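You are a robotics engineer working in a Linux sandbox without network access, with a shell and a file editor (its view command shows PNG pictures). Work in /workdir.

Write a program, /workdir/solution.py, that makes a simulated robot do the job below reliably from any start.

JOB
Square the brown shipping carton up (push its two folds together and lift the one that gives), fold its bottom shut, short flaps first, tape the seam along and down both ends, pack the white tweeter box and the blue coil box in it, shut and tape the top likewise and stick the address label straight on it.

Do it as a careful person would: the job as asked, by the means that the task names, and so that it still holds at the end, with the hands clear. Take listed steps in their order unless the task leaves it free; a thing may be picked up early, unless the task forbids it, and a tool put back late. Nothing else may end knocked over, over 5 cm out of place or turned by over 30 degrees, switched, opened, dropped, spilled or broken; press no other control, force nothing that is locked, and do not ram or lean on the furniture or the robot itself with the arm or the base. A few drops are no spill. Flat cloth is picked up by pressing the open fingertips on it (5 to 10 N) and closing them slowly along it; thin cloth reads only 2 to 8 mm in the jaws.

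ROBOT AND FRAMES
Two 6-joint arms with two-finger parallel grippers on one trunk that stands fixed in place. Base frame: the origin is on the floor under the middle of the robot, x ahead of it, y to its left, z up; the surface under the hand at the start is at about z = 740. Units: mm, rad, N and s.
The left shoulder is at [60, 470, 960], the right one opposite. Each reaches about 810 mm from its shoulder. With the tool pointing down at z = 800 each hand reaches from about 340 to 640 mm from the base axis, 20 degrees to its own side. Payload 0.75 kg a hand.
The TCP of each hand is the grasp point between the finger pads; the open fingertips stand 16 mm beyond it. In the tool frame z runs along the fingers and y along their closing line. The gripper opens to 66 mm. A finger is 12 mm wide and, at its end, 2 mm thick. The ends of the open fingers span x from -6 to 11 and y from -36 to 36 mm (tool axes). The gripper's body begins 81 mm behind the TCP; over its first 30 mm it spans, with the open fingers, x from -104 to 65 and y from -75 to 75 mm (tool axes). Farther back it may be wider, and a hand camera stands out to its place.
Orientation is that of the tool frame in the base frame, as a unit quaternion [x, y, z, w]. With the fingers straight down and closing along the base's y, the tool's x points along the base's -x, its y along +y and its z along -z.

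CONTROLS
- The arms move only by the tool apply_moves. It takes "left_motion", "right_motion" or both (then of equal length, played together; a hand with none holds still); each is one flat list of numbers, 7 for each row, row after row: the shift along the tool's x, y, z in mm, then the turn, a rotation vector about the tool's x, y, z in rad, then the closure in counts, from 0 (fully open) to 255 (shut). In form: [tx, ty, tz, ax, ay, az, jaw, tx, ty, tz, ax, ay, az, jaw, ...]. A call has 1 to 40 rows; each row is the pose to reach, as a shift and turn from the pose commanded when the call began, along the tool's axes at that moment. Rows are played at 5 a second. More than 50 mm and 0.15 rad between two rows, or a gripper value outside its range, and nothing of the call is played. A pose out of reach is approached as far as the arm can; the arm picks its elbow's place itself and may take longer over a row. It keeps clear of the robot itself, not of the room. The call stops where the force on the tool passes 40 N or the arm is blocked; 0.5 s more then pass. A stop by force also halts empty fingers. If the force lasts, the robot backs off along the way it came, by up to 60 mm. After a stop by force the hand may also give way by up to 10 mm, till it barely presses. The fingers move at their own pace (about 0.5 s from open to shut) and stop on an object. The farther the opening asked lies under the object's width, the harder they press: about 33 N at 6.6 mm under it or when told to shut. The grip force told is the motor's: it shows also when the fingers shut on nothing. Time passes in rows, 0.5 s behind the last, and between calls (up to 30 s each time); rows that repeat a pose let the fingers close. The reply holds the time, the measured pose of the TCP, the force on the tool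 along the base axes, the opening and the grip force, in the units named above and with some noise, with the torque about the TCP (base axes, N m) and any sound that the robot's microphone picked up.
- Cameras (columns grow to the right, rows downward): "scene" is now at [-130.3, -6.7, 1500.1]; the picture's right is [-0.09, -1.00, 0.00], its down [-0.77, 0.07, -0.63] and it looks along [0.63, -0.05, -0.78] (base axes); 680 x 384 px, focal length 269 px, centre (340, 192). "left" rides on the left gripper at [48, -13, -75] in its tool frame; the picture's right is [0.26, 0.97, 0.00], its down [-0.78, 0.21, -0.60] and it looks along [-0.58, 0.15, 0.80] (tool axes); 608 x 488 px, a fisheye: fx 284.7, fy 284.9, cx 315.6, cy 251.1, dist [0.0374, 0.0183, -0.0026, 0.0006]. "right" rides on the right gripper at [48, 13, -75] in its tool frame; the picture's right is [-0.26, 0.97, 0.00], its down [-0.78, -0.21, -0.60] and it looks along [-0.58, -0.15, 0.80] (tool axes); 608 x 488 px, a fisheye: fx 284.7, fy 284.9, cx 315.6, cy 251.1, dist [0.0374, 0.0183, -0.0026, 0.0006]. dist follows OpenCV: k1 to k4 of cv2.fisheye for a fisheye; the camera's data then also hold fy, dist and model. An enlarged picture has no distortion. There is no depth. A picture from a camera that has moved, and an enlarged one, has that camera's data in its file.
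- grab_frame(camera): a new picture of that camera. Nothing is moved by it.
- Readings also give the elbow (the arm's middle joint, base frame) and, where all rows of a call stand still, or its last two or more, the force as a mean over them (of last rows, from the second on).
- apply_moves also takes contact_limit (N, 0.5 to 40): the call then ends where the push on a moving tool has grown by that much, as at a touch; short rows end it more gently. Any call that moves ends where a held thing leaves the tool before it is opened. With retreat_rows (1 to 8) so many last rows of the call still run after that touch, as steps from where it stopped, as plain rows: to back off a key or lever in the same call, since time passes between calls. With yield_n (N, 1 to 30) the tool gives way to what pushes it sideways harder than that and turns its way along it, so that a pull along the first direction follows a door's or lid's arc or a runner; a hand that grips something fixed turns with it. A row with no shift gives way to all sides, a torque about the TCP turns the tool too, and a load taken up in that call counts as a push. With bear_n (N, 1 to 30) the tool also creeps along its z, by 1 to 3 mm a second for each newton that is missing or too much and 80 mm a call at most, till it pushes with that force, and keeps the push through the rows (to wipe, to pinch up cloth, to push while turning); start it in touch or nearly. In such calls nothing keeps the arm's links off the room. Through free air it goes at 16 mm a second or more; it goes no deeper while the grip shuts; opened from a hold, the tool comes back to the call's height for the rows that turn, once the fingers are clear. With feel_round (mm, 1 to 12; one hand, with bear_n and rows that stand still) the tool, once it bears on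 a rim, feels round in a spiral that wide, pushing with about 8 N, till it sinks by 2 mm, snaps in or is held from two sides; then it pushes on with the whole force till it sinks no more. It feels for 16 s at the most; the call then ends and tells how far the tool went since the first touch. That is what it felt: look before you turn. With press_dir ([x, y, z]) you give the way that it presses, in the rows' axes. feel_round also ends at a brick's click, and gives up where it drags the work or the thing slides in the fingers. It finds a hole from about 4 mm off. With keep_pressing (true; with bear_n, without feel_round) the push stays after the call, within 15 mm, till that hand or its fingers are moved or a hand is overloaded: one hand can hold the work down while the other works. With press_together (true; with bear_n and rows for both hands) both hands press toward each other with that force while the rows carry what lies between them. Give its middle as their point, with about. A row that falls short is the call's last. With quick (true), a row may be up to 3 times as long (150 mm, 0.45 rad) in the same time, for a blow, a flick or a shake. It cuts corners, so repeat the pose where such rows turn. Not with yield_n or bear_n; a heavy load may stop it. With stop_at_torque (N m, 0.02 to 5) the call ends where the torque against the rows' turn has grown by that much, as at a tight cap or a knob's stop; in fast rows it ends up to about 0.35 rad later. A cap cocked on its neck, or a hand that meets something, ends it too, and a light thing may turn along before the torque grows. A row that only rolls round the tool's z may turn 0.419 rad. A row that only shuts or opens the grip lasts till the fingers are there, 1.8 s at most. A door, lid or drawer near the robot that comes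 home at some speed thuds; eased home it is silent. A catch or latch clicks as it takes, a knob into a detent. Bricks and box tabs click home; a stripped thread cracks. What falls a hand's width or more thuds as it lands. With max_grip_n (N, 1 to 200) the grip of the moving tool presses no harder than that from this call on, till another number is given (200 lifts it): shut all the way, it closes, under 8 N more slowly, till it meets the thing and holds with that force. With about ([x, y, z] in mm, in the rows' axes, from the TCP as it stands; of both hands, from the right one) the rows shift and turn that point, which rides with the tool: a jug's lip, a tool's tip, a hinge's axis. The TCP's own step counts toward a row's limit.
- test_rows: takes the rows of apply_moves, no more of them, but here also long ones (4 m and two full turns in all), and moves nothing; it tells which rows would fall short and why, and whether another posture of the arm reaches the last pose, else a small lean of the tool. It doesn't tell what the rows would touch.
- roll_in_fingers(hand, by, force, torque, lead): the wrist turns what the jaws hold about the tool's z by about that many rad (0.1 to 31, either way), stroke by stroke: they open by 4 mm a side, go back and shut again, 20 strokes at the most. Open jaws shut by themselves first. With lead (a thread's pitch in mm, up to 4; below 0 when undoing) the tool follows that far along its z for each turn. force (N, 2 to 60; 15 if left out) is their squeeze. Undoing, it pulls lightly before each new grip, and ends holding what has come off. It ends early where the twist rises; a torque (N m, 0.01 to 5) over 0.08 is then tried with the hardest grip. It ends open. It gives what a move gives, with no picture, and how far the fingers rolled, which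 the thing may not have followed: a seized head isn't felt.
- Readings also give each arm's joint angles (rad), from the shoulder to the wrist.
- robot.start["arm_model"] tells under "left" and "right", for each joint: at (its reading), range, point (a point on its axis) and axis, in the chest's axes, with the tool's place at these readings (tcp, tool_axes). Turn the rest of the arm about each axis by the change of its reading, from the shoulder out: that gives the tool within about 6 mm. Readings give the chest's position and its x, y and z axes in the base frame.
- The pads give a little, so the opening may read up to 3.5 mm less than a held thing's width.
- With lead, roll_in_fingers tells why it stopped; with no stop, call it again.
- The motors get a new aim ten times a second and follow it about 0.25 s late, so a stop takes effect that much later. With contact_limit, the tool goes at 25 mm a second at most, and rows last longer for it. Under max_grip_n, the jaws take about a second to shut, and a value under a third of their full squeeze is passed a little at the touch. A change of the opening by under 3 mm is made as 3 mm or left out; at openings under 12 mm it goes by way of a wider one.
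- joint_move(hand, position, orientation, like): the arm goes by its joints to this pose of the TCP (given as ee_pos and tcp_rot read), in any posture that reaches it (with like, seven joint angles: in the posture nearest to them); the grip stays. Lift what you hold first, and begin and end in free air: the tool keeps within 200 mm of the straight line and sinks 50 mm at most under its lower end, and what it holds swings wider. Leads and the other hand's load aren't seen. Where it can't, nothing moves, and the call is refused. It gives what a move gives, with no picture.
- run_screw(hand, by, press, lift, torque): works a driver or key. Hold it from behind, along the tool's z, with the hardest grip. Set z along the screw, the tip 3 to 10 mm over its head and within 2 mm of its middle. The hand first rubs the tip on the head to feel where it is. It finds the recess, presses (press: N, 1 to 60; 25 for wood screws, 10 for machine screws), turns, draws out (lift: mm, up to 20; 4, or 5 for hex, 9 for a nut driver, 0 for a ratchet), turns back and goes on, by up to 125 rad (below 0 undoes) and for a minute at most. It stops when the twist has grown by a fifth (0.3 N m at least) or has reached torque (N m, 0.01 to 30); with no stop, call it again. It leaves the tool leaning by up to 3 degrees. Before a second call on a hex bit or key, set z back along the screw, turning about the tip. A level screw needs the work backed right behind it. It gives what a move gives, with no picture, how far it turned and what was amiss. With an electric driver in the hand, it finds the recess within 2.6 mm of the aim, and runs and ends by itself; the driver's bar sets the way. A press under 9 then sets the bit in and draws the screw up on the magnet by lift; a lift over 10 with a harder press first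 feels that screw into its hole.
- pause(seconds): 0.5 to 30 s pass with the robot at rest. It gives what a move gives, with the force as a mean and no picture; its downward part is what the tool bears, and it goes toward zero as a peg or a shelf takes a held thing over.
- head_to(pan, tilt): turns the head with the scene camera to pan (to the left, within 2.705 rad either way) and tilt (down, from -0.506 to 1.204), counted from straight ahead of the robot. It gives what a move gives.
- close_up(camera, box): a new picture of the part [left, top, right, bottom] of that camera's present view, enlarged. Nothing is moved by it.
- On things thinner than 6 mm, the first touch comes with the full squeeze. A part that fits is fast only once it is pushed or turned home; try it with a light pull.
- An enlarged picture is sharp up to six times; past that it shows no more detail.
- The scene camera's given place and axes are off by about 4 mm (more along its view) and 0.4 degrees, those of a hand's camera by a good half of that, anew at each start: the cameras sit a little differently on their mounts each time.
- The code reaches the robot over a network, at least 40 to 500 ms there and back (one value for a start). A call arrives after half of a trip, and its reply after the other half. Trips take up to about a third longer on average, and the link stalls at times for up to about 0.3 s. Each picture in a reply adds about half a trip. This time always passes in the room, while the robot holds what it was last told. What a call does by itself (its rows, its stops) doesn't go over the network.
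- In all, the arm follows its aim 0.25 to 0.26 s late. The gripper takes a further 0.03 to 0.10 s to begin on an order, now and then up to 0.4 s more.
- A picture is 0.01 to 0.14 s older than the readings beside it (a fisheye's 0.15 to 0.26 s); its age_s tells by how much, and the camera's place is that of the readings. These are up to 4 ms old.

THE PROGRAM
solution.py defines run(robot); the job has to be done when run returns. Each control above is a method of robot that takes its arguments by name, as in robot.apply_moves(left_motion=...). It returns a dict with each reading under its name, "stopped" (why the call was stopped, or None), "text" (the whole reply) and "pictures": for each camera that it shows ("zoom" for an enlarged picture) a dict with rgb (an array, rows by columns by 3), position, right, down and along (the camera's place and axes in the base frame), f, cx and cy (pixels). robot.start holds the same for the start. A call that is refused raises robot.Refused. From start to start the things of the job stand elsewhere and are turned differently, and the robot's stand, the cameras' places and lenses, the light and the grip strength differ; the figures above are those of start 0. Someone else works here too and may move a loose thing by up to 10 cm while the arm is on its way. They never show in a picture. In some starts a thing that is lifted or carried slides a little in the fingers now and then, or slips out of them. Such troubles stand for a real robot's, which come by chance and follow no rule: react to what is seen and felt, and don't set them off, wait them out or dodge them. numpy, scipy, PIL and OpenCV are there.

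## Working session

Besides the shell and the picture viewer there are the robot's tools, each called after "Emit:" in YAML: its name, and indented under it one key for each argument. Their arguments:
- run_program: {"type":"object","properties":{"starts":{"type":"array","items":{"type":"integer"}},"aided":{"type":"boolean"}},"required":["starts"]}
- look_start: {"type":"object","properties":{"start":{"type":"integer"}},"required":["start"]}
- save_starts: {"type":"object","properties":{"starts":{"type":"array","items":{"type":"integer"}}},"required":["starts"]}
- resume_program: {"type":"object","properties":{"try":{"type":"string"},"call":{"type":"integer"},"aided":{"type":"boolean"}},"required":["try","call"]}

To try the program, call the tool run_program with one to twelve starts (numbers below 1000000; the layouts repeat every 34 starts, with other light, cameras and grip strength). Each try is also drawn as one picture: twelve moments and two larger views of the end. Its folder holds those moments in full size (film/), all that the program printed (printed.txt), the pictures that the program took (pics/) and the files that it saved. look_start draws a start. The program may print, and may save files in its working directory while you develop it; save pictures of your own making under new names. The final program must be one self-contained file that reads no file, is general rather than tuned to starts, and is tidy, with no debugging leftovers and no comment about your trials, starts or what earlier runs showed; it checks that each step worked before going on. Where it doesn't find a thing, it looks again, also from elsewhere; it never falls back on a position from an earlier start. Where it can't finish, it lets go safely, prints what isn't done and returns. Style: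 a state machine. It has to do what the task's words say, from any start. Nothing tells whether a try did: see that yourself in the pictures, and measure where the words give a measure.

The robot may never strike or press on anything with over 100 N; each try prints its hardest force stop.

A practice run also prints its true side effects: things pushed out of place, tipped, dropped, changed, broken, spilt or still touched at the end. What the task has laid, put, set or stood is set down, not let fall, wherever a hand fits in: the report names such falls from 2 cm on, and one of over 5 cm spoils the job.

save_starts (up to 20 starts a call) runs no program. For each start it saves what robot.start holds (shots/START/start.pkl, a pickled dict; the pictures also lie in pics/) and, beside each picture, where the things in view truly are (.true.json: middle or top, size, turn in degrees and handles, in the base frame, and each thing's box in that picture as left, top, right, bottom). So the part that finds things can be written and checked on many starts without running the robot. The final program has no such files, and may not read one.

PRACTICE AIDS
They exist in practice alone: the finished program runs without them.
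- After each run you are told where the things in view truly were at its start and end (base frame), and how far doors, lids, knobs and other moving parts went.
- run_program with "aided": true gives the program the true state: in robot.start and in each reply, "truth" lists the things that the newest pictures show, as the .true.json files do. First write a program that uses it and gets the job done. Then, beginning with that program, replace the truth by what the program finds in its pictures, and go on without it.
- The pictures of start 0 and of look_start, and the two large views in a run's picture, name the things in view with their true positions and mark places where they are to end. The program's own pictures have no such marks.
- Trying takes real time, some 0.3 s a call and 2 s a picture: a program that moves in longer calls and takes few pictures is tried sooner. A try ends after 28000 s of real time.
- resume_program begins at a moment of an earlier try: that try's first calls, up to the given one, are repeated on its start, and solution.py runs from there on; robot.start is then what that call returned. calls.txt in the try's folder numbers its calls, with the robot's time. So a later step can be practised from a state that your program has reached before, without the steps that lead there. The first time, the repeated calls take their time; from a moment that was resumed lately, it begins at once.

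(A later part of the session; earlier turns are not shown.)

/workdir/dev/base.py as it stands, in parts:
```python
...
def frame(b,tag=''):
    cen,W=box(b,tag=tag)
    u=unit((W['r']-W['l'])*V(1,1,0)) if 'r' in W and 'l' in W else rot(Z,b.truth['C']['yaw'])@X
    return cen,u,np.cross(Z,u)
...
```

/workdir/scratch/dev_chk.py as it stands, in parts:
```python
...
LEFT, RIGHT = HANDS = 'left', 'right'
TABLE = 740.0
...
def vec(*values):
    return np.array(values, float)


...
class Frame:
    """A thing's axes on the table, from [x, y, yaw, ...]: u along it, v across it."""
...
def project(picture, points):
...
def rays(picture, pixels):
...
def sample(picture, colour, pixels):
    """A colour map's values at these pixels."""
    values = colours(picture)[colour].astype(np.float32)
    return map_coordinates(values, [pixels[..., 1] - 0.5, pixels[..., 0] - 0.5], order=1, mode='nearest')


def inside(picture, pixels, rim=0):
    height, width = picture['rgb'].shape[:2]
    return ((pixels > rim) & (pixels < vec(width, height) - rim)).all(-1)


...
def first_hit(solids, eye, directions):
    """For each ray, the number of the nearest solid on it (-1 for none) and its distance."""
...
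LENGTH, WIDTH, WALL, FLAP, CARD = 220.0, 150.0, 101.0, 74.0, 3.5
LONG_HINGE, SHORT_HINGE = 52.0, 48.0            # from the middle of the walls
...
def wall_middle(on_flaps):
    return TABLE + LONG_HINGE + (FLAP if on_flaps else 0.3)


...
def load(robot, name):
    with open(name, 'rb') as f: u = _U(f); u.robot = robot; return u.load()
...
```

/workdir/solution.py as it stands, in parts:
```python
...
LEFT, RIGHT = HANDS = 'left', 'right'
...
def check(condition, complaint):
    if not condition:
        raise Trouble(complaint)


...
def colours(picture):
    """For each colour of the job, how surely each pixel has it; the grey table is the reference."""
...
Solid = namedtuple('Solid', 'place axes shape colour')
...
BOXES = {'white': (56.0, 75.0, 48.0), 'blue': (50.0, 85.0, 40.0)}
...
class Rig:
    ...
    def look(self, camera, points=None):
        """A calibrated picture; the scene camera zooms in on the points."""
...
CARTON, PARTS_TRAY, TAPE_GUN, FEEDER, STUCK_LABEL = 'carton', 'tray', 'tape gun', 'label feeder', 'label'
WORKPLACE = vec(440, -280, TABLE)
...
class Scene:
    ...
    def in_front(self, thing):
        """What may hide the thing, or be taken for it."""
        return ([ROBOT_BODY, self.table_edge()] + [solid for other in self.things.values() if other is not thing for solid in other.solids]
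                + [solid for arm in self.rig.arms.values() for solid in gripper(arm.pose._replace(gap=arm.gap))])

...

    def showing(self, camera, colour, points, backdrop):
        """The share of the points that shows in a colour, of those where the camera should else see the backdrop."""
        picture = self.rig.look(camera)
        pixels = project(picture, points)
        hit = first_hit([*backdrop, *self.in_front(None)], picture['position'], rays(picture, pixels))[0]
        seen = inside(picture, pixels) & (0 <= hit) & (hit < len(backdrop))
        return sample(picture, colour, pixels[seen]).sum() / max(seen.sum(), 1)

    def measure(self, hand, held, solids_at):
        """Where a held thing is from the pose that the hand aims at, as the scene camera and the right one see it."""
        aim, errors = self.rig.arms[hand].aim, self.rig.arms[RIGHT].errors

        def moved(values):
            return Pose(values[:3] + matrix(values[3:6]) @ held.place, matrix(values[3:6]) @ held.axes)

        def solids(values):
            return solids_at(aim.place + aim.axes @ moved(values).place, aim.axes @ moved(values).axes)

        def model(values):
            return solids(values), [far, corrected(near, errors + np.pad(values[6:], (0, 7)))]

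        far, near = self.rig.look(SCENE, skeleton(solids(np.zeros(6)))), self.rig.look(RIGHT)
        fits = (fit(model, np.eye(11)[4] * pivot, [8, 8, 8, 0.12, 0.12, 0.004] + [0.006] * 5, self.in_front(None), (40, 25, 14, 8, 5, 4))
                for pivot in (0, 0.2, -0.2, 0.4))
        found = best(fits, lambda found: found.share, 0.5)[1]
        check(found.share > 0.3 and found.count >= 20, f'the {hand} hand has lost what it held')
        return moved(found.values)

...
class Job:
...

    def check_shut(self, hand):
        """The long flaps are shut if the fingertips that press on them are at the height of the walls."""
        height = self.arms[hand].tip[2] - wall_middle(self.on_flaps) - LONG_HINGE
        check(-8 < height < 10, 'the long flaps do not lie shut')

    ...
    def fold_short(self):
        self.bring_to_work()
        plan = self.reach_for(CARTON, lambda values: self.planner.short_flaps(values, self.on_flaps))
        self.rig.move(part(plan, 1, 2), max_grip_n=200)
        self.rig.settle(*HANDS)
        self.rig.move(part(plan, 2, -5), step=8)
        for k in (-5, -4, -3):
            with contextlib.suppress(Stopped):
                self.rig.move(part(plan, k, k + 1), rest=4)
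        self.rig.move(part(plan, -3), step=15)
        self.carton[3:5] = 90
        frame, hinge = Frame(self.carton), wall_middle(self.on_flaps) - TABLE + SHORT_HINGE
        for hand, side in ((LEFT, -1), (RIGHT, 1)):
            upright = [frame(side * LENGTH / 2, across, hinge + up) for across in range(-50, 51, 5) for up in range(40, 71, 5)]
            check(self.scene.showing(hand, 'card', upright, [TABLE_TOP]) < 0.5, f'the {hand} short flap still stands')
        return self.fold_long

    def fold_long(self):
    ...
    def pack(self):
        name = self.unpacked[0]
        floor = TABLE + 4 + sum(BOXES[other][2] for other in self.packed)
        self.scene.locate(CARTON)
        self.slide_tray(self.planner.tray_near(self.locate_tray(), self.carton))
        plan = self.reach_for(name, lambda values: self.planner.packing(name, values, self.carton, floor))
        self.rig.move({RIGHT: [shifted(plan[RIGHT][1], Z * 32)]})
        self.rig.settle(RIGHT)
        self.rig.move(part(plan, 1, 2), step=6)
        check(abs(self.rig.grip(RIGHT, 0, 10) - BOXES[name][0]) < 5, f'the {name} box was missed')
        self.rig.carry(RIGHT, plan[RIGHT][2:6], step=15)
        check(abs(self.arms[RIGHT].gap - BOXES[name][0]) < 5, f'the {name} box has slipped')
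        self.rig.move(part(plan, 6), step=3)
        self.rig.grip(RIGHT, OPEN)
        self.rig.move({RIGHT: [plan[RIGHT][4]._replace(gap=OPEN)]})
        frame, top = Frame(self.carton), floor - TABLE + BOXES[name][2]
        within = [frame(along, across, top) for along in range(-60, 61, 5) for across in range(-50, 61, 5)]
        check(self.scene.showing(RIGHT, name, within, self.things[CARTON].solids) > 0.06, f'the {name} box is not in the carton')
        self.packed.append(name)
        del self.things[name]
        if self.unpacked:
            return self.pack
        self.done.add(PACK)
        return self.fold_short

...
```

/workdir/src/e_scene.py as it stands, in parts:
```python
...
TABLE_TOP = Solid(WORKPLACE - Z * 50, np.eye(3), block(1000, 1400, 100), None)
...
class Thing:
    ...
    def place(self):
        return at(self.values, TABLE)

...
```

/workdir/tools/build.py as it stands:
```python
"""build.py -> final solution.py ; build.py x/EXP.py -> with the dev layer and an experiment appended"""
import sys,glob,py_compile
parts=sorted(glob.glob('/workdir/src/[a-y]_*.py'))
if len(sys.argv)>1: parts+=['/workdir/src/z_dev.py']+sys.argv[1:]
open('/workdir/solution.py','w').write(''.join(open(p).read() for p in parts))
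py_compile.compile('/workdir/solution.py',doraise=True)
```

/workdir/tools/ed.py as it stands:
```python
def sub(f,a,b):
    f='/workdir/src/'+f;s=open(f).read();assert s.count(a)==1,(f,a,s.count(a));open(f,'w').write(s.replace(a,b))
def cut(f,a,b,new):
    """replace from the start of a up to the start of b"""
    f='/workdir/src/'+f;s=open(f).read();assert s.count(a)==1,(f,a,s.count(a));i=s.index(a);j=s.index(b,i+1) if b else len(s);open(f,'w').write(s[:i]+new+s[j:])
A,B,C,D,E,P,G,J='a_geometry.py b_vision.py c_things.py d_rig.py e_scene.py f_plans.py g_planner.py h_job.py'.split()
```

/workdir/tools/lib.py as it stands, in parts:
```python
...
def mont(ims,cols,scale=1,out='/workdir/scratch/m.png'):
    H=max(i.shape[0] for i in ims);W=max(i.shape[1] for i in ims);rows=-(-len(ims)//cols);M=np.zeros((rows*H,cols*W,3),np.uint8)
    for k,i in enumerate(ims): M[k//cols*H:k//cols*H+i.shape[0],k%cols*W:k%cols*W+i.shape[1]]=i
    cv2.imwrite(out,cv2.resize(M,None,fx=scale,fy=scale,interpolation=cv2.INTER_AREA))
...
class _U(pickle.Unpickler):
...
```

View /workdir/scratch/m.png

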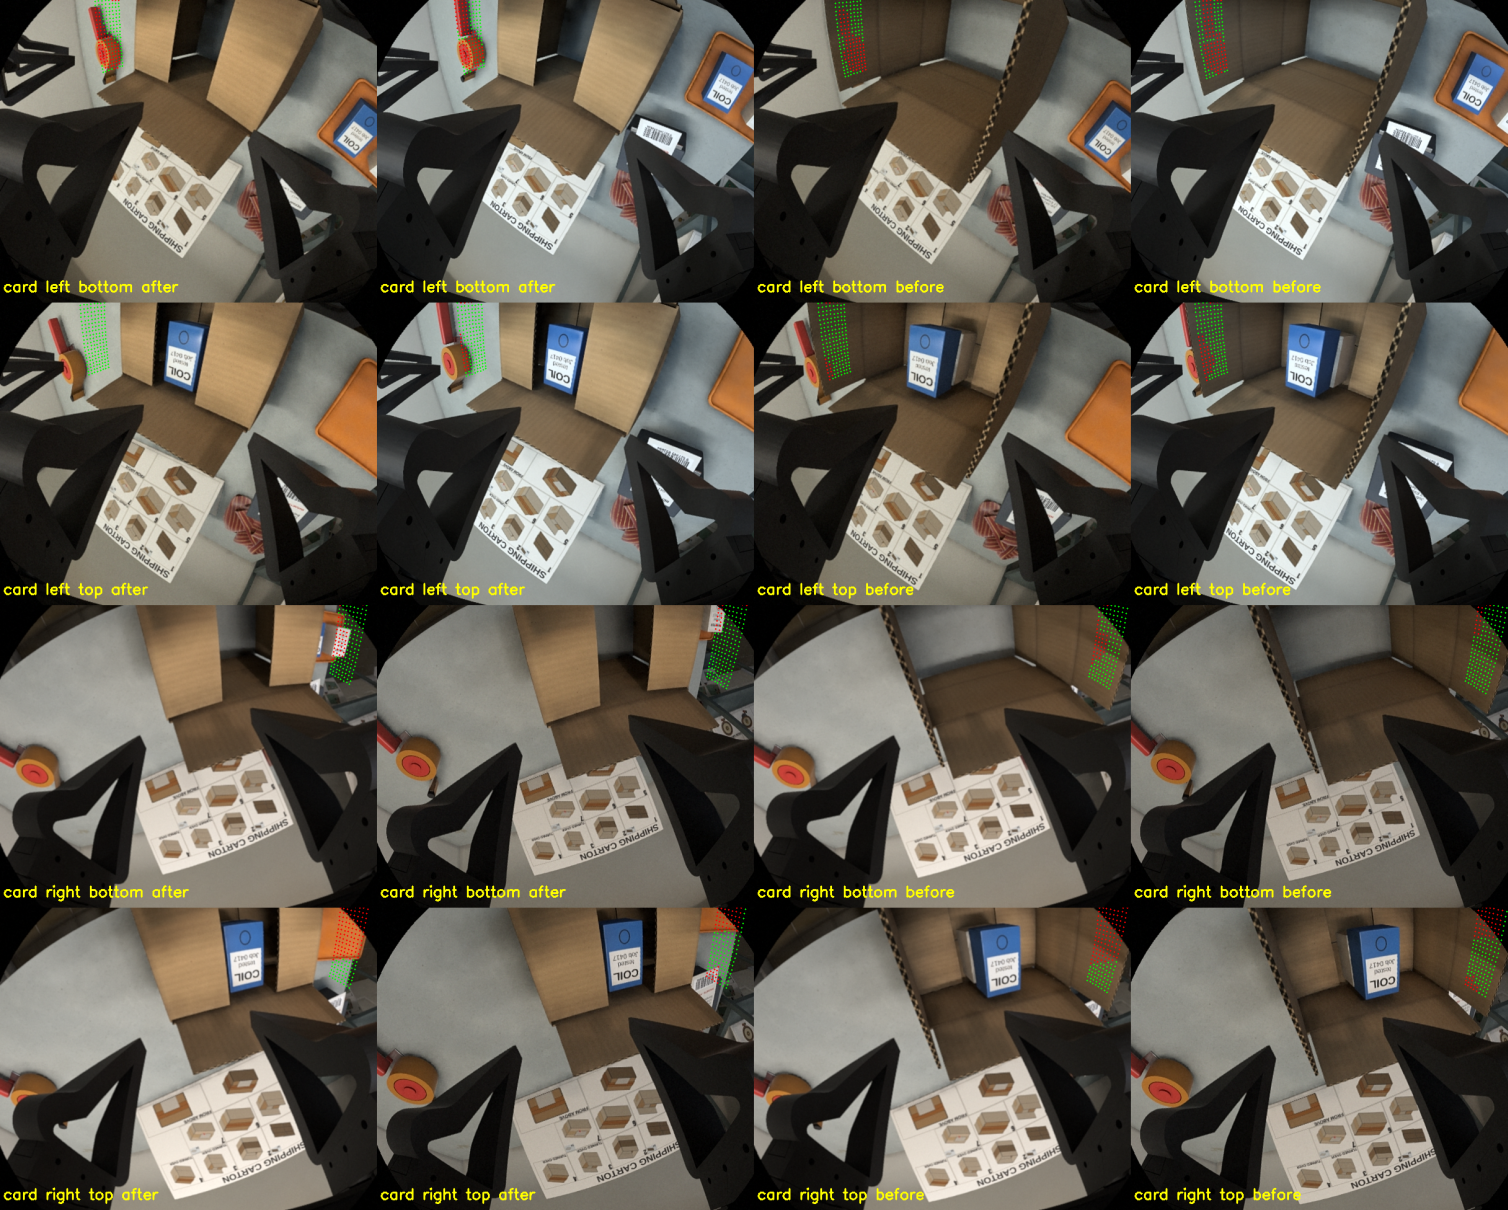

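```bash
cd /workdir && cat > tools/showchk3.py <<'E'
from lib import *
from lib import _U
import glob as gl, collections
D=[]
for f in sorted(gl.glob('/workdir/runs/155_*/show*.pkl')):
    tag,colour,p,pts,back,others,v,carton,on=_U(open(f,'rb')).load(); p['rgb']=cv2.imdecode(p['rgb'],1)
    if colour=='card':
        d=os.path.dirname(f); job=_U(open(sorted(gl.glob(d+'/m*.pkl'),key=lambda s:int(s.split('/m')[-1][:-4]))[-1],'rb')).load()
        D.append((tag,p,others,carton,on,job.scene.left))
print(sorted({round(d[5]) for d in D}))
for lo,hi in ((10,46),(15,56),(10,66)):
  R=collections.defaultdict(list)
  for tag,p,others,carton,on,left in D:
    side=1 if p['camera']==LEFT else -1; frame,hinge=Frame(carton),wall_middle(on)-TABLE+SHORT_HINGE
    pts=np.array([frame(side*LENGTH/2,a,hinge+u) for a in range(-40,61,5) for u in range(lo,hi,5)])
    table=TABLE_TOP._replace(place=vec(*TABLE_TOP.place[:1],left-700,TABLE_TOP.place[2]))
    sol=[table,*others]; px=project(p,pts); hit=first_hit(sol,p['position'],rays(p,px))[0]
    ok=np.array([s is table or s.colour in ('white','blue','bright','dark') for s in sol]+[False])
    seen=inside(p,px)&ok[hit]
    R[(p['camera'],'bottom' if on else 'top',tag)].append('%.2f/%d'%(sample(p,'card',px[seen]).sum()/max(seen.sum(),20),seen.sum()))
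  print(lo,hi)
  for k in sorted(R): print('  ',k,*R[k])
E
cd tools && python3 showchk3.py; sed -n '/def find_edges/,/def calibrate/p' ../src/e_scene.py
```

```text
[185, 190, 195]
10 46
   ('left', 'bottom', 'after') 0.00/157 0.01/137 0.01/147 0.04/94 0.02/148 0.03/134 0.01/163 0.01/76
   ('left', 'bottom', 'before') 1.00/142 0.99/120 0.99/122 1.00/69 1.00/123 0.64/111 1.00/148 0.97/61
   ('left', 'top', 'after') 0.00/168 0.00/168 0.00/168 0.00/168 0.00/168 0.00/168 0.00/168 0.00/168
   ('left', 'top', 'before') 1.00/168 1.00/168 1.00/168 1.00/163 1.00/168 0.89/168 1.00/168 1.00/168
   ('right', 'bottom', 'after') 0.07/64 0.07/82 0.02/53 0.01/101 0.01/78 0.04/63 0.01/73 0.09/121
   ('right', 'bottom', 'before') 1.00/56 1.00/82 1.00/39 1.00/92 0.97/83 0.98/55 0.97/65 0.97/119
   ('right', 'top', 'after') 0.05/53 0.03/57 0.02/52 0.01/118 0.02/125 0.02/117 0.03/115 0.02/98
   ('right', 'top', 'before') 1.00/56 1.00/58 1.00/54 1.00/121 1.00/124 1.00/119 1.00/115 1.00/100
15 56
   ('left', 'bottom', 'after') 0.00/159 0.06/135 0.02/142 0.09/80 0.04/143 0.04/115 0.01/164 0.02/77
   ('left', 'bottom', 'before') 1.00/137 0.99/107 0.99/107 1.00/71 1.00/118 0.64/95 1.00/140 0.96/77
   ('left', 'top', 'after') 0.00/189 0.00/189 0.00/189 0.00/176 0.00/189 0.01/189 0.00/189 0.00/189
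   ('left', 'top', 'before') 1.00/189 1.00/189 1.00/182 1.00/161 1.00/189 0.86/178 1.00/189 1.00/185
   ('right', 'bottom', 'after') 0.07/50 0.08/68 0.03/37 0.01/85 0.01/61 0.02/44 0.00/55 0.10/105
   ('right', 'bottom', 'before') 1.00/41 1.00/67 1.00/21 1.00/74 0.96/64 0.96/36 0.96/46 0.93/104
   ('right', 'top', 'after') 0.04/68 0.02/69 0.07/75 0.01/131 0.02/144 0.01/135 0.03/141 0.03/120
   ('right', 'top', 'before') 1.00/61 1.00/71 0.96/78 1.00/133 1.00/143 1.00/132 0.97/141 1.00/123
10 66
   ('left', 'bottom', 'after') 0.00/195 0.07/164 0.02/169 0.07/136 0.06/178 0.05/145 0.02/196 0.02/134
   ('left', 'bottom', 'before') 1.00/194 0.98/160 0.99/157 1.00/132 1.00/169 0.64/147 1.00/168 0.96/137
   ('left', 'top', 'after') 0.00/250 0.00/252 0.01/241 0.00/213 0.01/247 0.02/234 0.00/252 0.00/247
   ('left', 'top', 'before') 1.00/246 1.00/239 1.00/223 1.00/197 1.00/230 0.85/217 1.00/245 1.00/223
   ('right', 'bottom', 'after') 0.07/64 0.07/82 0.02/53 0.01/102 0.01/78 0.04/63 0.01/73 0.08/126
   ('right', 'bottom', 'before') 1.00/56 1.00/82 1.00/39 1.00/92 0.97/83 0.98/55 0.97/65 0.94/124
   ('right', 'top', 'after') 0.03/74 0.02/76 0.06/88 0.01/164 0.02/177 0.02/149 0.03/169 0.02/136
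   ('right', 'top', 'before') 1.00/69 1.00/78 0.97/92 1.00/158 1.00/176 1.00/146 0.98/167 1.00/137
    def find_edges(self):
        """How far the table's top shows toward the robot and to the left, and how far the things reach back."""
        half, cell = 130, 5
        plain = from_above(self.rig.look(SCENE), 'white', WORKPLACE, half, cell) > 0.5
        x, y = (WORKPLACE[:2] + np.arange(-half, half + 1)[:, None] * cell).T
        self.front = x[(x < 400) & (plain[:, (-760 < y) & (y < 60)].mean(1) < 0.15)].max(initial=200) + cell
        self.left = y[(y > 40) & (plain[(self.front < x) & (x < 620)].mean(0) < 0.15)].min(initial=200) - cell
        self.back = max(self.back, self.things[CARTON].corners[:, 0].max())

    def calibrate(self):
```

```bash
cd /workdir && python3 - <<'E'
import sys; sys.path.insert(0,'tools')
from ed import *
cut(E,'    def showing(self','    def measure(self','''    def shares(self, camera, points, *backdrop):
        """How much of the points shows in each colour. Only those count at which the camera should be looking at
        something with one of the backdrop's colours."""
        picture = self.rig.look(camera)
        pixels = project(picture, points)
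        solids = [Solid(vec(WORKPLACE[0], self.left - 700, TABLE - 50), np.eye(3), TABLE_TOP.shape, 'white'), *self.in_front(None)]
        hit = first_hit(solids, picture['position'], rays(picture, pixels))[0]
        pixels = pixels[inside(picture, pixels) & np.isin(hit, [k for k, solid in enumerate(solids) if solid.colour in backdrop])]
        return {colour: sample(picture, colour, pixels).sum() / max(len(pixels), 20) for colour in colours(picture)}

''')
cut(J,'''        frame, hinge = Frame(self.carton), wall_middle(self.on_flaps) - TABLE + SHORT_HINGE
''','''        return self.fold_long
''','''        self.check_folded()
''')
cut(J,'''        frame, top = Frame(self.carton), floor - TABLE + BOXES[name][2]
''','''        self.packed.append(name)
''','''        self.check_packed(name, floor)
''')
sub(J,'''    def check_shut(self, hand):''','''    def check_folded(self):
        """A short flap is folded if the opposite hand's camera sees no card where it stood."""
        frame, hinge = Frame(self.carton), wall_middle(self.on_flaps) - TABLE + SHORT_HINGE
        for camera, side in ((LEFT, 1), (RIGHT, -1)):
            flap = [frame(side * LENGTH / 2, across, hinge + up) for across in range(-40, 61, 5) for up in range(10, 46, 5)]
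            check(self.scene.shares(camera, flap, 'white', 'bright', 'blue', 'dark')['card'] < 0.5, 'a short flap still stands')

    def check_packed(self, name, floor):
        """A box is packed if the right hand's camera, looking into the carton, sees its colour in place of card."""
        frame, top = Frame(self.carton), floor - TABLE + BOXES[name][2]
        within = [frame(along, across, top) for along in range(-60, 61, 5) for across in range(-50, 61, 5)]
        shares = self.scene.shares(RIGHT, within, 'card')
        check(min(shares[name], 1 - shares['card']) > 0.02, f'the {name} box is not in the carton')

    def check_shut(self, hand):''')
E
python3 tools/build.py && diff scratch/solution_154.py solution.py
cat > tools/showchk4.py <<'E'
from lib import *
from lib import _U
import glob as gl, collections, types
R=collections.defaultdict(list); ims=[]
for f in sorted(gl.glob('/workdir/runs/155_*/show*.pkl')):
    tag,colour,p,pts,back,others,v,carton,on=_U(open(f,'rb')).load(); p['rgb']=cv2.imdecode(p['rgb'],1)
    job=_U(open(sorted(gl.glob(os.path.dirname(f)+'/m*.pkl'),key=lambda s:int(s.split('/m')[-1][:-4]))[-1],'rb')).load()
    job.on_flaps=on; job.things[CARTON].values=carton; job.scene.in_front=lambda t: others; job.rig.look=lambda c: p
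    real=job.scene.shares; got=[]
    job.scene.shares=lambda cam,*a: (got.append(real(cam,*a)) or got[-1]) if cam==p['camera'] else {'card':0}
    def verdict(fn,*a):
        try: fn(*a); return 'pass'
        except Trouble: return 'ALARM'
    if colour=='card': r=verdict(job.check_folded); R[('flap',p['camera'],tag)].append('%s%.2f'%(r[0],got[-1]['card']))
    else:
        for name in ([colour,'blue'] if (colour,tag)==('white','after') else [colour]):
            r=verdict(job.check_packed,name,TABLE+4+48*(name=='blue')); R[(name,'',tag if name==colour else 'before')].append('%s%.3f'%(r[0],min(got[-1][name],1-got[-1]['card'])))
        if colour=='blue': ims.append(np.ascontiguousarray(p['rgb'][:200,130:480,::-1]))
for k in sorted(R): print(k,*R[k])
mont(ims,4,1)
E
cd tools && python3 showchk4.py
```

```text
1055a1056,1065
>     def shares(self, camera, points, *backdrop):
>         """How much of the points shows in each colour. Only those count at which the camera should be looking at
>         something with one of the backdrop's colours."""
>         picture = self.rig.look(camera)
>         pixels = project(picture, points)
>         solids = [Solid(vec(WORKPLACE[0], self.left - 700, TABLE - 50), np.eye(3), TABLE_TOP.shape, 'white'), *self.in_front(None)]
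>         hit = first_hit(solids, picture['position'], rays(picture, pixels))[0]
>         pixels = pixels[inside(picture, pixels) & np.isin(hit, [k for k, solid in enumerate(solids) if solid.colour in backdrop])]
>         return {colour: sample(picture, colour, pixels).sum() / max(len(pixels), 20) for colour in colours(picture)}
> 
1841a1852,1865
>     def check_folded(self):
>         """A short flap is folded if the opposite hand's camera sees no card where it stood."""
>         frame, hinge = Frame(self.carton), wall_middle(self.on_flaps) - TABLE + SHORT_HINGE
>         for camera, side in ((LEFT, 1), (RIGHT, -1)):
>             flap = [frame(side * LENGTH / 2, across, hinge + up) for across in range(-40, 61, 5) for up in range(10, 46, 5)]
>             check(self.scene.shares(camera, flap, 'white', 'bright', 'blue', 'dark')['card'] < 0.5, 'a short flap still stands')
> 
>     def check_packed(self, name, floor):
>         """A box is packed if the right hand's camera, looking into the carton, sees its colour in place of card."""
>         frame, top = Frame(self.carton), floor - TABLE + BOXES[name][2]
>         within = [frame(along, across, top) for along in range(-60, 61, 5) for across in range(-50, 61, 5)]
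>         shares = self.scene.shares(RIGHT, within, 'card')
>         check(min(shares[name], 1 - shares['card']) > 0.02, f'the {name} box is not in the carton')
> 
1988a2013
>         self.check_folded()
2158a2184
>         self.check_packed(name, floor)
('blue', '', 'after') p0.065 p0.111 p0.152 p0.165 p0.176 p0.123 p0.155 p0.151
('blue', '', 'before') A0.000 A0.000 A0.000 A0.000 A0.000 A0.000 A0.000 A0.000
('flap', 'left', 'after') p0.00 p0.00 p0.01 p0.00 p0.01 p0.00 p0.04 p0.00 p0.02 p0.00 p0.03 p0.00 p0.01 p0.00 p0.01 p0.00
('flap', 'left', 'before') A1.00 A1.00 A0.99 A1.00 A0.99 A1.00 A1.00 A1.00 A1.00 A1.00 A0.64 A0.89 A1.00 A1.00 A0.97 A1.00
('flap', 'right', 'after') p0.07 p0.05 p0.07 p0.03 p0.02 p0.02 p0.01 p0.01 p0.01 p0.02 p0.04 p0.02 p0.01 p0.03 p0.09 p0.02
('flap', 'right', 'before') A1.00 A1.00 A1.00 A1.00 A1.00 A1.00 A1.00 A1.00 A0.97 A1.00 A0.98 A1.00 A0.97 A1.00 A0.97 A1.00
('white', '', 'after') p0.383 p0.401 p0.365 p0.357 p0.301 p0.420 p0.380 p0.398
('white', '', 'before') A0.001 A0.001 A0.001 A0.000 A0.001 A0.000 A0.002 A0.001 A0.002
```

View /workdir/scratch/m.png

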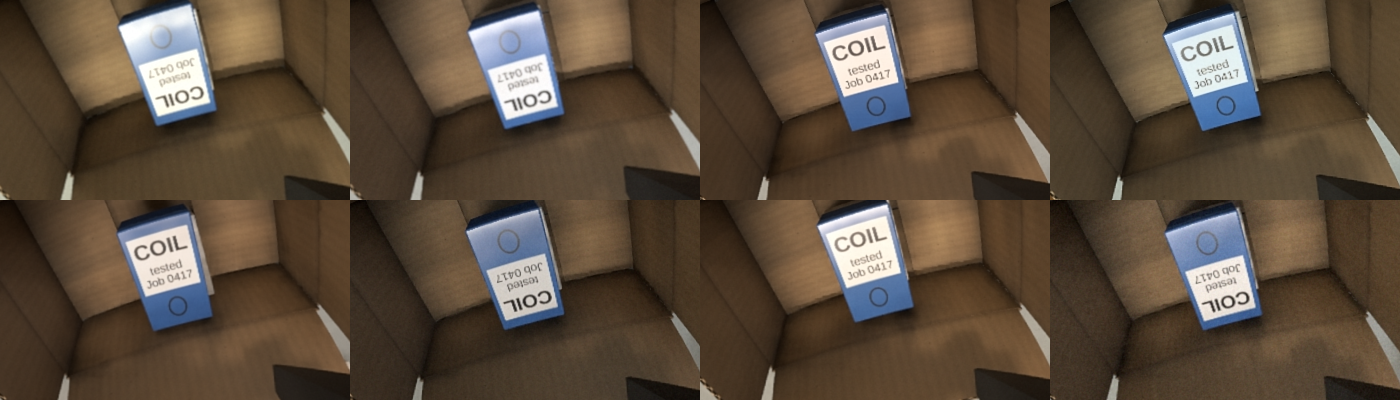

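```bash
cd /workdir && python3 - <<'E'
import sys; sys.path.insert(0,'tools')
from ed import *
sub(J,"1 - shares['card']) > 0.02","1 - shares['card']) > 0.01")
E
python3 tools/build.py && cp solution.py scratch/solution_156.py && rm -rf scratch/src_156 && cp -r src scratch/src_156 && (cd tools && python3 showchk4.py | awk '{p=gsub(/ p[0-9]/,"");a=gsub(/ A[0-9]/,""); print substr($0,1,28), "pass",p,"alarm",a}') && grep -cE "DEV|pickle|truth" solution.py; wc -l solution.py
```

```text
('blue', '', 'after').065.11 pass 8 alarm 0
('blue', '', 'before').000.0 pass 0 alarm 8
('flap', 'left', 'after').00 pass 16 alarm 0
('flap', 'left', 'before').0 pass 0 alarm 16
('flap', 'right', 'after').0 pass 16 alarm 0
('flap', 'right', 'before'). pass 0 alarm 16
('white', '', 'after').383.4 pass 8 alarm 0
('white', '', 'before').001. pass 0 alarm 9
0
2272 solution.py
```

Emit:
run_program:
  starts: [323,324,325,326,327,328,329,330,331,332,333,334]
  aided: false

```text
start 323: the program ran to its end; ended at 2428 s after 1001 calls; force stops 0; side effects: none; picture: runs/156_start323/film.png
truly, at the start (base frame, mm): brown shipping carton middle [438.0, -282.0, 742.0], turned -84.0 degrees; white tweeter box middle [341.0, 16.0, 769.0], turned -100.0 degrees; brown shipping carton inside top [394.0, -286.0, 818.0], turned -84.0 degrees; blue coil box middle [329.0, -74.0, 765.0], turned -96.0 degrees; address label middle [499.0, 25.0, 815.0], turned -90.0 degrees; orange parts tray middle [335.0, -29.0, 746.0], turned -98.0 degrees; label feeder middle [525.0, 25.0, 777.0], turned -90.0 degrees; brown shipping carton left bottom flap middle [350.0, -256.0, 748.0], turned to 0.0 degrees (shut 90.0, open 0.0); brown shipping carton front bottom flap middle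 [350.0, -291.0, 742.0], turned to 0.0 degrees (shut 90.0, open 0.0); brown shipping carton back bottom flap middle [366.0, -440.0, 751.0], turned to 0.0 degrees (shut 90.0, open 0.0); brown shipping carton left wall middle [435.0, -247.0, 748.0], turned to 2.0 degrees (shut 90.0, open 0.0); brown shipping carton back wall middle [454.0, -431.0, 751.0], turned to 178.0 degrees (shut 90.0, open 0.0); brown shipping carton left top flap middle [519.0, -238.0, 748.0], turned to 0.0 degrees (shut 90.0, open 0.0); brown shipping carton front top flap middle [527.0, -272.0, 742.0], turned to 0.0 degrees (shut 90.0, open 0.0); brown shipping carton back top flap middle [543.0, -421.0, 751.0], turned to 0.0 degrees (shut 90.0, open 0.0)
truly, at the end (base frame, mm): brown shipping carton middle [422.0, -248.0, 792.0], turned -98.0 degrees; address label middle [322.0, -234.0, 845.0], turned 172.0 degrees; red tape gun middle [438.0, -655.0, 769.0], turned 4.0 degrees; orange parts tray middle [336.0, -25.0, 746.0], turned -98.0 degrees; label feeder middle [525.0, 25.0, 777.0], turned -90.0 degrees; lid middle [-130.0, -730.0, 973.0], turned 90.0 degrees
truly, parts that move: brown shipping carton left bottom flap turns from 90 (shut) to 0 (open) degrees: 0 at the start, 0 to 160.7 on the way, 89.7 at the end; brown shipping carton front bottom flap turns from 90 (shut) to 0 (open) degrees: 0 at the start, 0 to 90.4 on the way, 90 at the end; brown shipping carton back bottom flap turns from 90 (shut) to 0 (open) degrees: 0 at the start, -31.4 to 90.3 on the way, 90 at the end; brown shipping carton left wall turns from 90 (shut) to 0 (open) degrees: 2 at the start, 2 to 135 on the way, 90.4 at the end; brown shipping carton back wall turns from 90 (shut) to 0 (open) degrees: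 178 at the start, 45 to 178 on the way, 89.6 at the end; brown shipping carton left top flap turns from 90 (shut) to 0 (open) degrees: 0 at the start, 0 to 155.8 on the way, 90 at the end; brown shipping carton front top flap turns from 90 (shut) to 0 (open) degrees: 0 at the start, -1.8 to 90.4 on the way, 90 at the end; brown shipping carton back top flap turns from 90 (shut) to 0 (open) degrees: 0 at the start, -31.9 to 90.3 on the way, 90.3 at the end
take_gun: the right hand has lost what it held
tape: stopped in row 7 (right hand): the held thing left the tool; the commanded pose is now the measured one
The job is done.

start 324: the program ran to its end; ended at 2009 s after 884 calls; force stops 0; side effects: none; picture: runs/156_start324/film.png
truly, at the start (base frame, mm): brown shipping carton middle [402.0, -367.0, 742.0], turned -74.0 degrees; white tweeter box middle [310.0, 0.0, 769.0], turned -92.0 degrees; brown shipping carton inside top [359.0, -379.0, 818.0], turned -74.0 degrees; blue coil box middle [310.0, -90.0, 765.0], turned -88.0 degrees; address label middle [462.0, 3.0, 815.0], turned -88.0 degrees; orange parts tray middle [310.0, -45.0, 746.0], turned -90.0 degrees; label feeder middle [488.0, 4.0, 777.0], turned -88.0 degrees; brown shipping carton left bottom flap middle [311.0, -356.0, 748.0], turned to 0.0 degrees (shut 90.0, open 0.0); brown shipping carton front bottom flap middle [317.0, -391.0, 742.0], turned to 0.0 degrees (shut 90.0, open 0.0); brown shipping carton left wall middle [393.0, -333.0, 748.0], turned to 2.0 degrees (shut 90.0, open 0.0); brown shipping carton back bottom flap middle [357.0, -535.0, 751.0], turned to 0.0 degrees (shut 90.0, open 0.0); brown shipping carton left top flap middle [475.0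, -310.0, 748.0], turned to 0.0 degrees (shut 90.0, open 0.0); brown shipping carton front top flap middle [488.0, -343.0, 742.0], turned to 0.0 degrees (shut 90.0, open 0.0); brown shipping carton back wall middle [443.0, -511.0, 751.0], turned to 178.0 degrees (shut 90.0, open 0.0); brown shipping carton back top flap middle [528.0, -487.0, 751.0], turned to 0.0 degrees (shut 90.0, open 0.0)
truly, at the end (base frame, mm): brown shipping carton middle [419.0, -249.0, 792.0], turned -90.0 degrees; address label middle [318.0, -257.0, 845.0], turned 179.0 degrees; red tape gun middle [411.0, -704.0, 769.0], turned 14.0 degrees; orange parts tray middle [313.0, -42.0, 746.0], turned -89.0 degrees; label feeder middle [488.0, 4.0, 777.0], turned -88.0 degrees
truly, parts that move: brown shipping carton left bottom flap turns from 90 (shut) to 0 (open) degrees: 0 at the start, 0 to 159.3 on the way, 89.7 at the end; brown shipping carton front bottom flap turns from 90 (shut) to 0 (open) degrees: 0 at the start, 0 to 90.4 on the way, 90 at the end; brown shipping carton left wall turns from 90 (shut) to 0 (open) degrees: 2 at the start, 2 to 135 on the way, 89.3 at the end; brown shipping carton back bottom flap turns from 90 (shut) to 0 (open) degrees: 0 at the start, -31.3 to 90.3 on the way, 90 at the end; brown shipping carton left top flap turns from 90 (shut) to 0 (open) degrees: 0 at the start, 0 to 157.4 on the way, 89.9 at the end; brown shipping carton front top flap turns from 90 (shut) to 0 (open) degrees: 0 at the start, -2.3 to 90.4 on the way, 90 at the end; brown shipping carton back wall turns from 90 (shut) to 0 (open) degrees: 178 at the start, 45 to 178 on the way, 90.7 at the end; brown shipping carton back top flap turns from 90 (shut) to 0 (open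) degrees: 0 at the start, -32.5 to 90.3 on the way, 90.2 at the end
The job is done.

start 325: the program ran to its end; ended at 2147 s after 974 calls; force stops 0; side effects: none; picture: runs/156_start325/film.png
truly, at the start (base frame, mm): white tweeter box middle [385.0, 25.0, 769.0], turned -92.0 degrees; brown shipping carton inside top [479.0, -331.0, 818.0], turned -102.0 degrees; blue coil box middle [385.0, -65.0, 765.0], turned -88.0 degrees; address label middle [549.0, -25.0, 815.0], turned -90.0 degrees; orange parts tray middle [385.0, -20.0, 746.0], turned -90.0 degrees; brown shipping carton front bottom flap middle [436.0, -322.0, 742.0], turned to 0.0 degrees (shut 90.0, open 0.0); brown shipping carton left bottom flap middle [447.0, -288.0, 748.0], turned to 0.0 degrees (shut 90.0, open 0.0); brown shipping carton back bottom flap middle [406.0, -469.0, 751.0], turned to 0.0 degrees (shut 90.0, open 0.0); brown shipping carton right bottom flap middle [403.0, -504.0, 744.0], turned to -0.0 degrees (shut 90.0, open 0.0); label feeder middle [575.0, -25.0, 777.0], turned -90.0 degrees; brown shipping carton left wall middle [530.0, -305.0, 748.0], turned to 2.0 degrees (shut 90.0, open 0.0); brown shipping carton back wall middle [493.0, -487.0, 751.0], turned to 178.0 degrees (shut 90.0, open 0.0); brown shipping carton left top flap middle [613.0, -322.0, 748.0], turned to 0.0 degrees (shut 90.0, open 0.0); brown shipping carton front top flap middle [610.0, -358.0, 742.0], turned to 0.0 degrees (shut 90.0, open 0.0); brown shipping carton back top flap middle [580.0, -505.0, 751.0], turned to 0.0 degrees (shut 90.0, open 0.0)
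truly, at the end (base frame, mm): brown shipping carton middle [383.0, -224.0, 792.0], turned -90.0 degrees; address label middle [281.0, -224.0, 845.0], turned -178.0 degrees; red tape gun middle [479.0, -705.0, 769.0], turned 5.0 degrees; lid middle [-80.0, -780.0, 973.0], turned 90.0 degrees; orange parts tray middle [385.0, -16.0, 746.0], turned -89.0 degrees; spray can middle [-80.0, -780.0, 889.0], turned 90.0 degrees; brown shipping carton left wall middle [306.0, -113.0, 792.0], turned to 89.2 degrees (shut 90.0, open 0.0); brown shipping carton left top flap middle [307.0, -152.0, 839.0], turned to 89.9 degrees (shut 90.0, open 0.0)
truly, parts that move: brown shipping carton front bottom flap turns from 90 (shut) to 0 (open) degrees: 0 at the start, 0 to 90.3 on the way, 90 at the end; brown shipping carton left bottom flap turns from 90 (shut) to 0 (open) degrees: 0 at the start, 0 to 159.2 on the way, 89.7 at the end; brown shipping carton back bottom flap turns from 90 (shut) to 0 (open) degrees: 0 at the start, -31.1 to 90.3 on the way, 90 at the end; brown shipping carton right bottom flap turns from 90 (shut) to 0 (open) degrees: -0 at the start, -0 to 156.5 on the way, 89.7 at the end; brown shipping carton left wall turns from 90 (shut) to 0 (open) degrees: 2 at the start, 2 to 135 on the way, 89.2 at the end; brown shipping carton back wall turns from 90 (shut) to 0 (open) degrees: 178 at the start, 45 to 178 on the way, 90.8 at the end; brown shipping carton left top flap turns from 90 (shut) to 0 (open) degrees: 0 at the start, -0.9 to 156.9 on the way, 89.9 at the end; brown shipping carton front top flap turns from 90 (shut) to 0 (open) degrees: 0 at the start, -2.4 to 90.4 on the way, 90 at the end
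tape: the right hand has lost what it held
fetch_gun: the right hand has lost what it held
pack: the blue box has slipped
The job is done.

start 326: the program ran to its end; ended at 2224 s after 906 calls; force stops 0; side effects: none; picture: runs/156_start326/film.png
truly, at the start (base frame, mm): white tweeter box middle [319.0, -20.0, 769.0], turned 1.0 degrees; brown shipping carton inside top [368.0, -305.0, 818.0], turned -105.0 degrees; blue coil box middle [409.0, -15.0, 765.0], turned 5.0 degrees; address label middle [512.0, -11.0, 815.0], turned -90.0 degrees; brown shipping carton back wall middle [373.0, -461.0, 751.0], turned to 178.0 degrees (shut 90.0, open 0.0); brown shipping carton back bottom flap middle [287.0, -439.0, 751.0], turned to 0.0 degrees (shut 90.0, open 0.0); brown shipping carton left wall middle [420.0, -282.0, 748.0], turned to 2.0 degrees (shut 90.0, open 0.0); brown shipping carton front bottom flap middle [325.0, -294.0, 742.0], turned to 0.0 degrees (shut 90.0, open 0.0); brown shipping carton left bottom flap middle [338.0, -261.0, 748.0], turned to 0.0 degrees (shut 90.0, open 0.0); brown shipping carton back top flap middle [459.0, -484.0, 751.0], turned to 0.0 degrees (shut 90.0, open 0.0); brown shipping carton front top flap middle [497.0, -339.0, 742.0], turned to 0.0 degrees (shut 90.0, open 0.0); brown shipping carton left top flap middle [502.0, -304.0, 748.0], turned to 0.0 degrees (shut 90.0, open 0.0); recone leaflet middle [779.0, 445.0, 913.0], turned -90.0 degrees; red tape gun middle [420.0, -656.0, 769.0], turned -9.0 degrees
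truly, at the end (base frame, mm): brown shipping carton middle [401.0, -203.0, 792.0], turned -91.0 degrees; address label middle [297.0, -204.0, 845.0], turned 179.0 degrees; red tape gun middle [418.0, -653.0, 769.0], turned -10.0 degrees; orange parts tray middle [364.0, -16.0, 746.0], turned 2.0 degrees; brown shipping carton left wall middle [326.0, -91.0, 792.0], turned to 88.8 degrees (shut 90.0, open 0.0); brown shipping carton left top flap middle [326.0, -129.0, 839.0], turned to 90.0 degrees (shut 90.0, open 0.0); lid middle [-130.0, -730.0, 973.0], turned 90.0 degrees
truly, parts that move: brown shipping carton back wall turns from 90 (shut) to 0 (open) degrees: 178 at the start, 45 to 178 on the way, 91.2 at the end; brown shipping carton back bottom flap turns from 90 (shut) to 0 (open) degrees: 0 at the start, -32.3 to 90.3 on the way, 90 at the end; brown shipping carton left wall turns from 90 (shut) to 0 (open) degrees: 2 at the start, 2 to 135 on the way, 88.8 at the end; brown shipping carton front bottom flap turns from 90 (shut) to 0 (open) degrees: 0 at the start, 0 to 90.3 on the way, 90 at the end; brown shipping carton left bottom flap turns from 90 (shut) to 0 (open) degrees: 0 at the start, 0 to 159.7 on the way, 89.7 at the end; brown shipping carton back top flap turns from 90 (shut) to 0 (open) degrees: 0 at the start, -31.9 to 90.3 on the way, 90.3 at the end; brown shipping carton front top flap turns from 90 (shut) to 0 (open) degrees: 0 at the start, -2.8 to 90.4 on the way, 90 at the end; brown shipping carton left top flap turns from 90 (shut) to 0 (open) degrees: 0 at the start, 0 to 158.1 on the way, 90 at the end
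The job is done.

start 327: the program ran to its end; ended at 2108 s after 853 calls; force stops 0; side effects: none; picture: runs/156_start327/film.png
truly, at the start (base frame, mm): brown shipping carton middle [373.0, -295.0, 742.0], turned -66.0 degrees; white tweeter box middle [354.0, -48.0, 769.0], turned 98.0 degrees; brown shipping carton inside top [332.0, -313.0, 818.0], turned -66.0 degrees; blue coil box middle [339.0, 40.0, 765.0], turned 102.0 degrees; address label middle [510.0, 22.0, 815.0], turned -74.0 degrees; orange parts tray middle [347.0, -4.0, 746.0], turned 100.0 degrees; brown shipping carton back wall middle [433.0, -433.0, 751.0], turned to 178.0 degrees (shut 90.0, open 0.0); brown shipping carton left wall middle [359.0, -263.0, 748.0], turned to 2.0 degrees (shut 90.0, open 0.0); brown shipping carton back bottom flap middle [351.0, -468.0, 751.0], turned to 0.0 degrees (shut 90.0, open 0.0); brown shipping carton back top flap middle [514.0, -397.0, 751.0], turned to 0.0 degrees (shut 90.0, open 0.0); brown shipping carton front bottom flap middle [291.0, -331.0, 742.0], turned to 0.0 degrees (shut 90.0, open 0.0); label feeder middle [535.0, 29.0, 777.0], turned -74.0 degrees; brown shipping carton left bottom flap middle [281.0, -297.0, 748.0], turned to 0.0 degrees (shut 90.0, open 0.0); brown shipping carton front top flap middle [454.0, -260.0, 742.0], turned to 0.0 degrees (shut 90.0, open 0.0); brown shipping carton left top flap middle [437.0, -229.0, 748.0], turned to 0.0 degrees (shut 90.0, open 0.0); red tape gun middle [446.0, -665.0, 769.0], turned 15.0 degrees
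truly, at the end (base frame, mm): brown shipping carton middle [417.0, -203.0, 792.0], turned -78.0 degrees; address label middle [321.0, -224.0, 845.0], turned -167.0 degrees; red tape gun middle [448.0, -662.0, 769.0], turned 15.0 degrees; orange parts tray middle [348.0, -4.0, 746.0], turned 102.0 degrees; brown shipping carton left wall middle [319.0, -110.0, 792.0], turned to 89.4 degrees (shut 90.0, open 0.0); brown shipping carton left top flap middle [327.0, -147.0, 839.0], turned to 90.0 degrees (shut 90.0, open 0.0); lid middle [-130.0, -730.0, 973.0], turned 90.0 degrees; label feeder middle [535.0, 29.0, 777.0], turned -74.0 degrees
truly, parts that move: brown shipping carton back wall turns from 90 (shut) to 0 (open) degrees: 178 at the start, 45 to 178 on the way, 90.6 at the end; brown shipping carton left wall turns from 90 (shut) to 0 (open) degrees: 2 at the start, 2 to 135 on the way, 89.4 at the end; brown shipping carton back bottom flap turns from 90 (shut) to 0 (open) degrees: 0 at the start, -26.3 to 90.3 on the way, 90 at the end; brown shipping carton back top flap turns from 90 (shut) to 0 (open) degrees: 0 at the start, -19.3 to 90.3 on the way, 90.3 at the end; brown shipping carton front bottom flap turns from 90 (shut) to 0 (open) degrees: 0 at the start, 0 to 90.4 on the way, 90 at the end; brown shipping carton left bottom flap turns from 90 (shut) to 0 (open) degrees: 0 at the start, 0 to 160.2 on the way, 89.7 at the end; brown shipping carton front top flap turns from 90 (shut) to 0 (open) degrees: 0 at the start, -1.5 to 90.4 on the way, 90.2 at the end; brown shipping carton left top flap turns from 90 (shut) to 0 (open) degrees: 0 at the start, 0 to 156.2 on the way, 90 at the end
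The job is done.

start 328: the program ran to its end; ended at 2220 s after 830 calls; force stops 0; side effects: none; picture: runs/156_start328/film.png
truly, at the start (base frame, mm): brown shipping carton middle [430.0, -237.0, 742.0], turned -70.0 degrees; white tweeter box middle [385.0, 66.0, 769.0], turned -178.0 degrees; brown shipping carton inside top [388.0, -252.0, 818.0], turned -70.0 degrees; blue coil box middle [296.0, 59.0, 765.0], turned -174.0 degrees; address label middle [510.0, 32.0, 815.0], turned -93.0 degrees; brown shipping carton back bottom flap middle [396.0, -408.0, 751.0], turned to 0.0 degrees (shut 90.0, open 0.0); brown shipping carton front bottom flap middle [346.0, -267.0, 742.0], turned to 0.0 degrees (shut 90.0, open 0.0); brown shipping carton back wall middle [480.0, -378.0, 751.0], turned to 178.0 degrees (shut 90.0, open 0.0); brown shipping carton left bottom flap middle [338.0, -232.0, 748.0], turned to 0.0 degrees (shut 90.0, open 0.0); brown shipping carton left wall middle [418.0, -204.0, 748.0], turned to 2.0 degrees (shut 90.0, open 0.0); brown shipping carton back top flap middle [564.0, -348.0, 751.0], turned to 0.0 degrees (shut 90.0, open 0.0); orange parts tray middle [340.0, 62.0, 746.0], turned -176.0 degrees; brown shipping carton front top flap middle [513.0, -207.0, 742.0], turned to 0.0 degrees (shut 90.0, open 0.0); brown shipping carton left top flap middle [498.0, -175.0, 748.0], turned to 0.0 degrees (shut 90.0, open 0.0); label feeder middle [536.0, 31.0, 777.0], turned -93.0 degrees; red tape gun middle [415.0, -660.0, 769.0], turned 3.0 degrees
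truly, at the end (base frame, mm): brown shipping carton middle [428.0, -181.0, 792.0], turned -95.0 degrees; address label middle [325.0, -171.0, 845.0], turned 175.0 degrees; red tape gun middle [418.0, -659.0, 769.0], turned 3.0 degrees; orange parts tray middle [342.0, 63.0, 746.0], turned -177.0 degrees; brown shipping carton left wall middle [360.0, -64.0, 792.0], turned to 89.6 degrees (shut 90.0, open 0.0); brown shipping carton left top flap middle [357.0, -102.0, 839.0], turned to 90.0 degrees (shut 90.0, open 0.0); lid middle [-130.0, -730.0, 973.0], turned 90.0 degrees; label feeder middle [536.0, 31.0, 777.0], turned -93.0 degrees
truly, parts that move: brown shipping carton back bottom flap turns from 90 (shut) to 0 (open) degrees: 0 at the start, -31.8 to 90.3 on the way, 90 at the end; brown shipping carton front bottom flap turns from 90 (shut) to 0 (open) degrees: 0 at the start, 0 to 90.4 on the way, 90 at the end; brown shipping carton back wall turns from 90 (shut) to 0 (open) degrees: 178 at the start, 45 to 178 on the way, 90.4 at the end; brown shipping carton left bottom flap turns from 90 (shut) to 0 (open) degrees: 0 at the start, 0 to 157.4 on the way, 89.7 at the end; brown shipping carton left wall turns from 90 (shut) to 0 (open) degrees: 2 at the start, 2 to 135 on the way, 89.6 at the end; brown shipping carton back top flap turns from 90 (shut) to 0 (open) degrees: 0 at the start, -31.3 to 90.3 on the way, 90.3 at the end; brown shipping carton front top flap turns from 90 (shut) to 0 (open) degrees: 0 at the start, -1.5 to 90.4 on the way, 90.1 at the end; brown shipping carton left top flap turns from 90 (shut) to 0 (open) degrees: 0 at the start, 0 to 157.6 on the way, 90 at the end
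The job is done.

start 329: the program ran to its end; ended at 1809 s after 807 calls; force stops 0; side effects: none; picture: runs/156_start329/film.png
truly, at the start (base frame, mm): brown shipping carton middle [374.0, -306.0, 742.0], turned -80.0 degrees; white tweeter box middle [300.0, -64.0, 769.0], turned 1.0 degrees; brown shipping carton inside top [330.0, -313.0, 818.0], turned -80.0 degrees; blue coil box middle [390.0, -60.0, 765.0], turned 5.0 degrees; address label middle [527.0, 36.0, 815.0], turned -88.0 degrees; orange parts tray middle [345.0, -62.0, 746.0], turned 3.0 degrees; brown shipping carton back wall middle [399.0, -454.0, 751.0], turned to 178.0 degrees (shut 90.0, open 0.0); brown shipping carton back top flap middle [487.0, -439.0, 751.0], turned to 0.0 degrees (shut 90.0, open 0.0); brown shipping carton back bottom flap middle [311.0, -469.0, 751.0], turned to 0.0 degrees (shut 90.0, open 0.0); brown shipping carton left wall middle [368.0, -271.0, 748.0], turned to 2.0 degrees (shut 90.0, open 0.0); brown shipping carton front top flap middle [462.0, -291.0, 742.0], turned to 0.0 degrees (shut 90.0, open 0.0); brown shipping carton front bottom flap middle [286.0, -321.0, 742.0], turned to 0.0 degrees (shut 90.0, open 0.0); brown shipping carton left top flap middle [452.0, -257.0, 748.0], turned to 0.0 degrees (shut 90.0, open 0.0); brown shipping carton left bottom flap middle [284.0, -285.0, 748.0], turned to 0.0 degrees (shut 90.0, open 0.0); label feeder middle [553.0, 37.0, 777.0], turned -88.0 degrees; red tape gun middle [483.0, -671.0, 769.0], turned 10.0 degrees
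truly, at the end (base frame, mm): brown shipping carton middle [437.0, -241.0, 792.0], turned -89.0 degrees; address label middle [338.0, -247.0, 845.0], turned -179.0 degrees; red tape gun middle [483.0, -672.0, 769.0], turned 10.0 degrees; orange parts tray middle [349.0, -59.0, 746.0], turned 1.0 degrees; lid middle [-130.0, -730.0, 973.0], turned 90.0 degrees
truly, parts that move: brown shipping carton back wall turns from 90 (shut) to 0 (open) degrees: 178 at the start, 45 to 178 on the way, 90.2 at the end; brown shipping carton back top flap turns from 90 (shut) to 0 (open) degrees: 0 at the start, -33.3 to 90.3 on the way, 90.3 at the end; brown shipping carton back bottom flap turns from 90 (shut) to 0 (open) degrees: 0 at the start, -32.4 to 90.3 on the way, 90 at the end; brown shipping carton left wall turns from 90 (shut) to 0 (open) degrees: 2 at the start, 2 to 135 on the way, 89.8 at the end; brown shipping carton front top flap turns from 90 (shut) to 0 (open) degrees: 0 at the start, -2.1 to 90.3 on the way, 90.1 at the end; brown shipping carton front bottom flap turns from 90 (shut) to 0 (open) degrees: 0 at the start, 0 to 90.4 on the way, 90 at the end; brown shipping carton left top flap turns from 90 (shut) to 0 (open) degrees: 0 at the start, 0 to 159.9 on the way, 90 at the end; brown shipping carton left bottom flap turns from 90 (shut) to 0 (open) degrees: 0 at the start, 0 to 160.3 on the way, 89.7 at the end
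The job is done.

start 330: the program ran to its end; ended at 2254 s after 922 calls; force stops 0; side effects: none; picture: runs/156_start330/film.png
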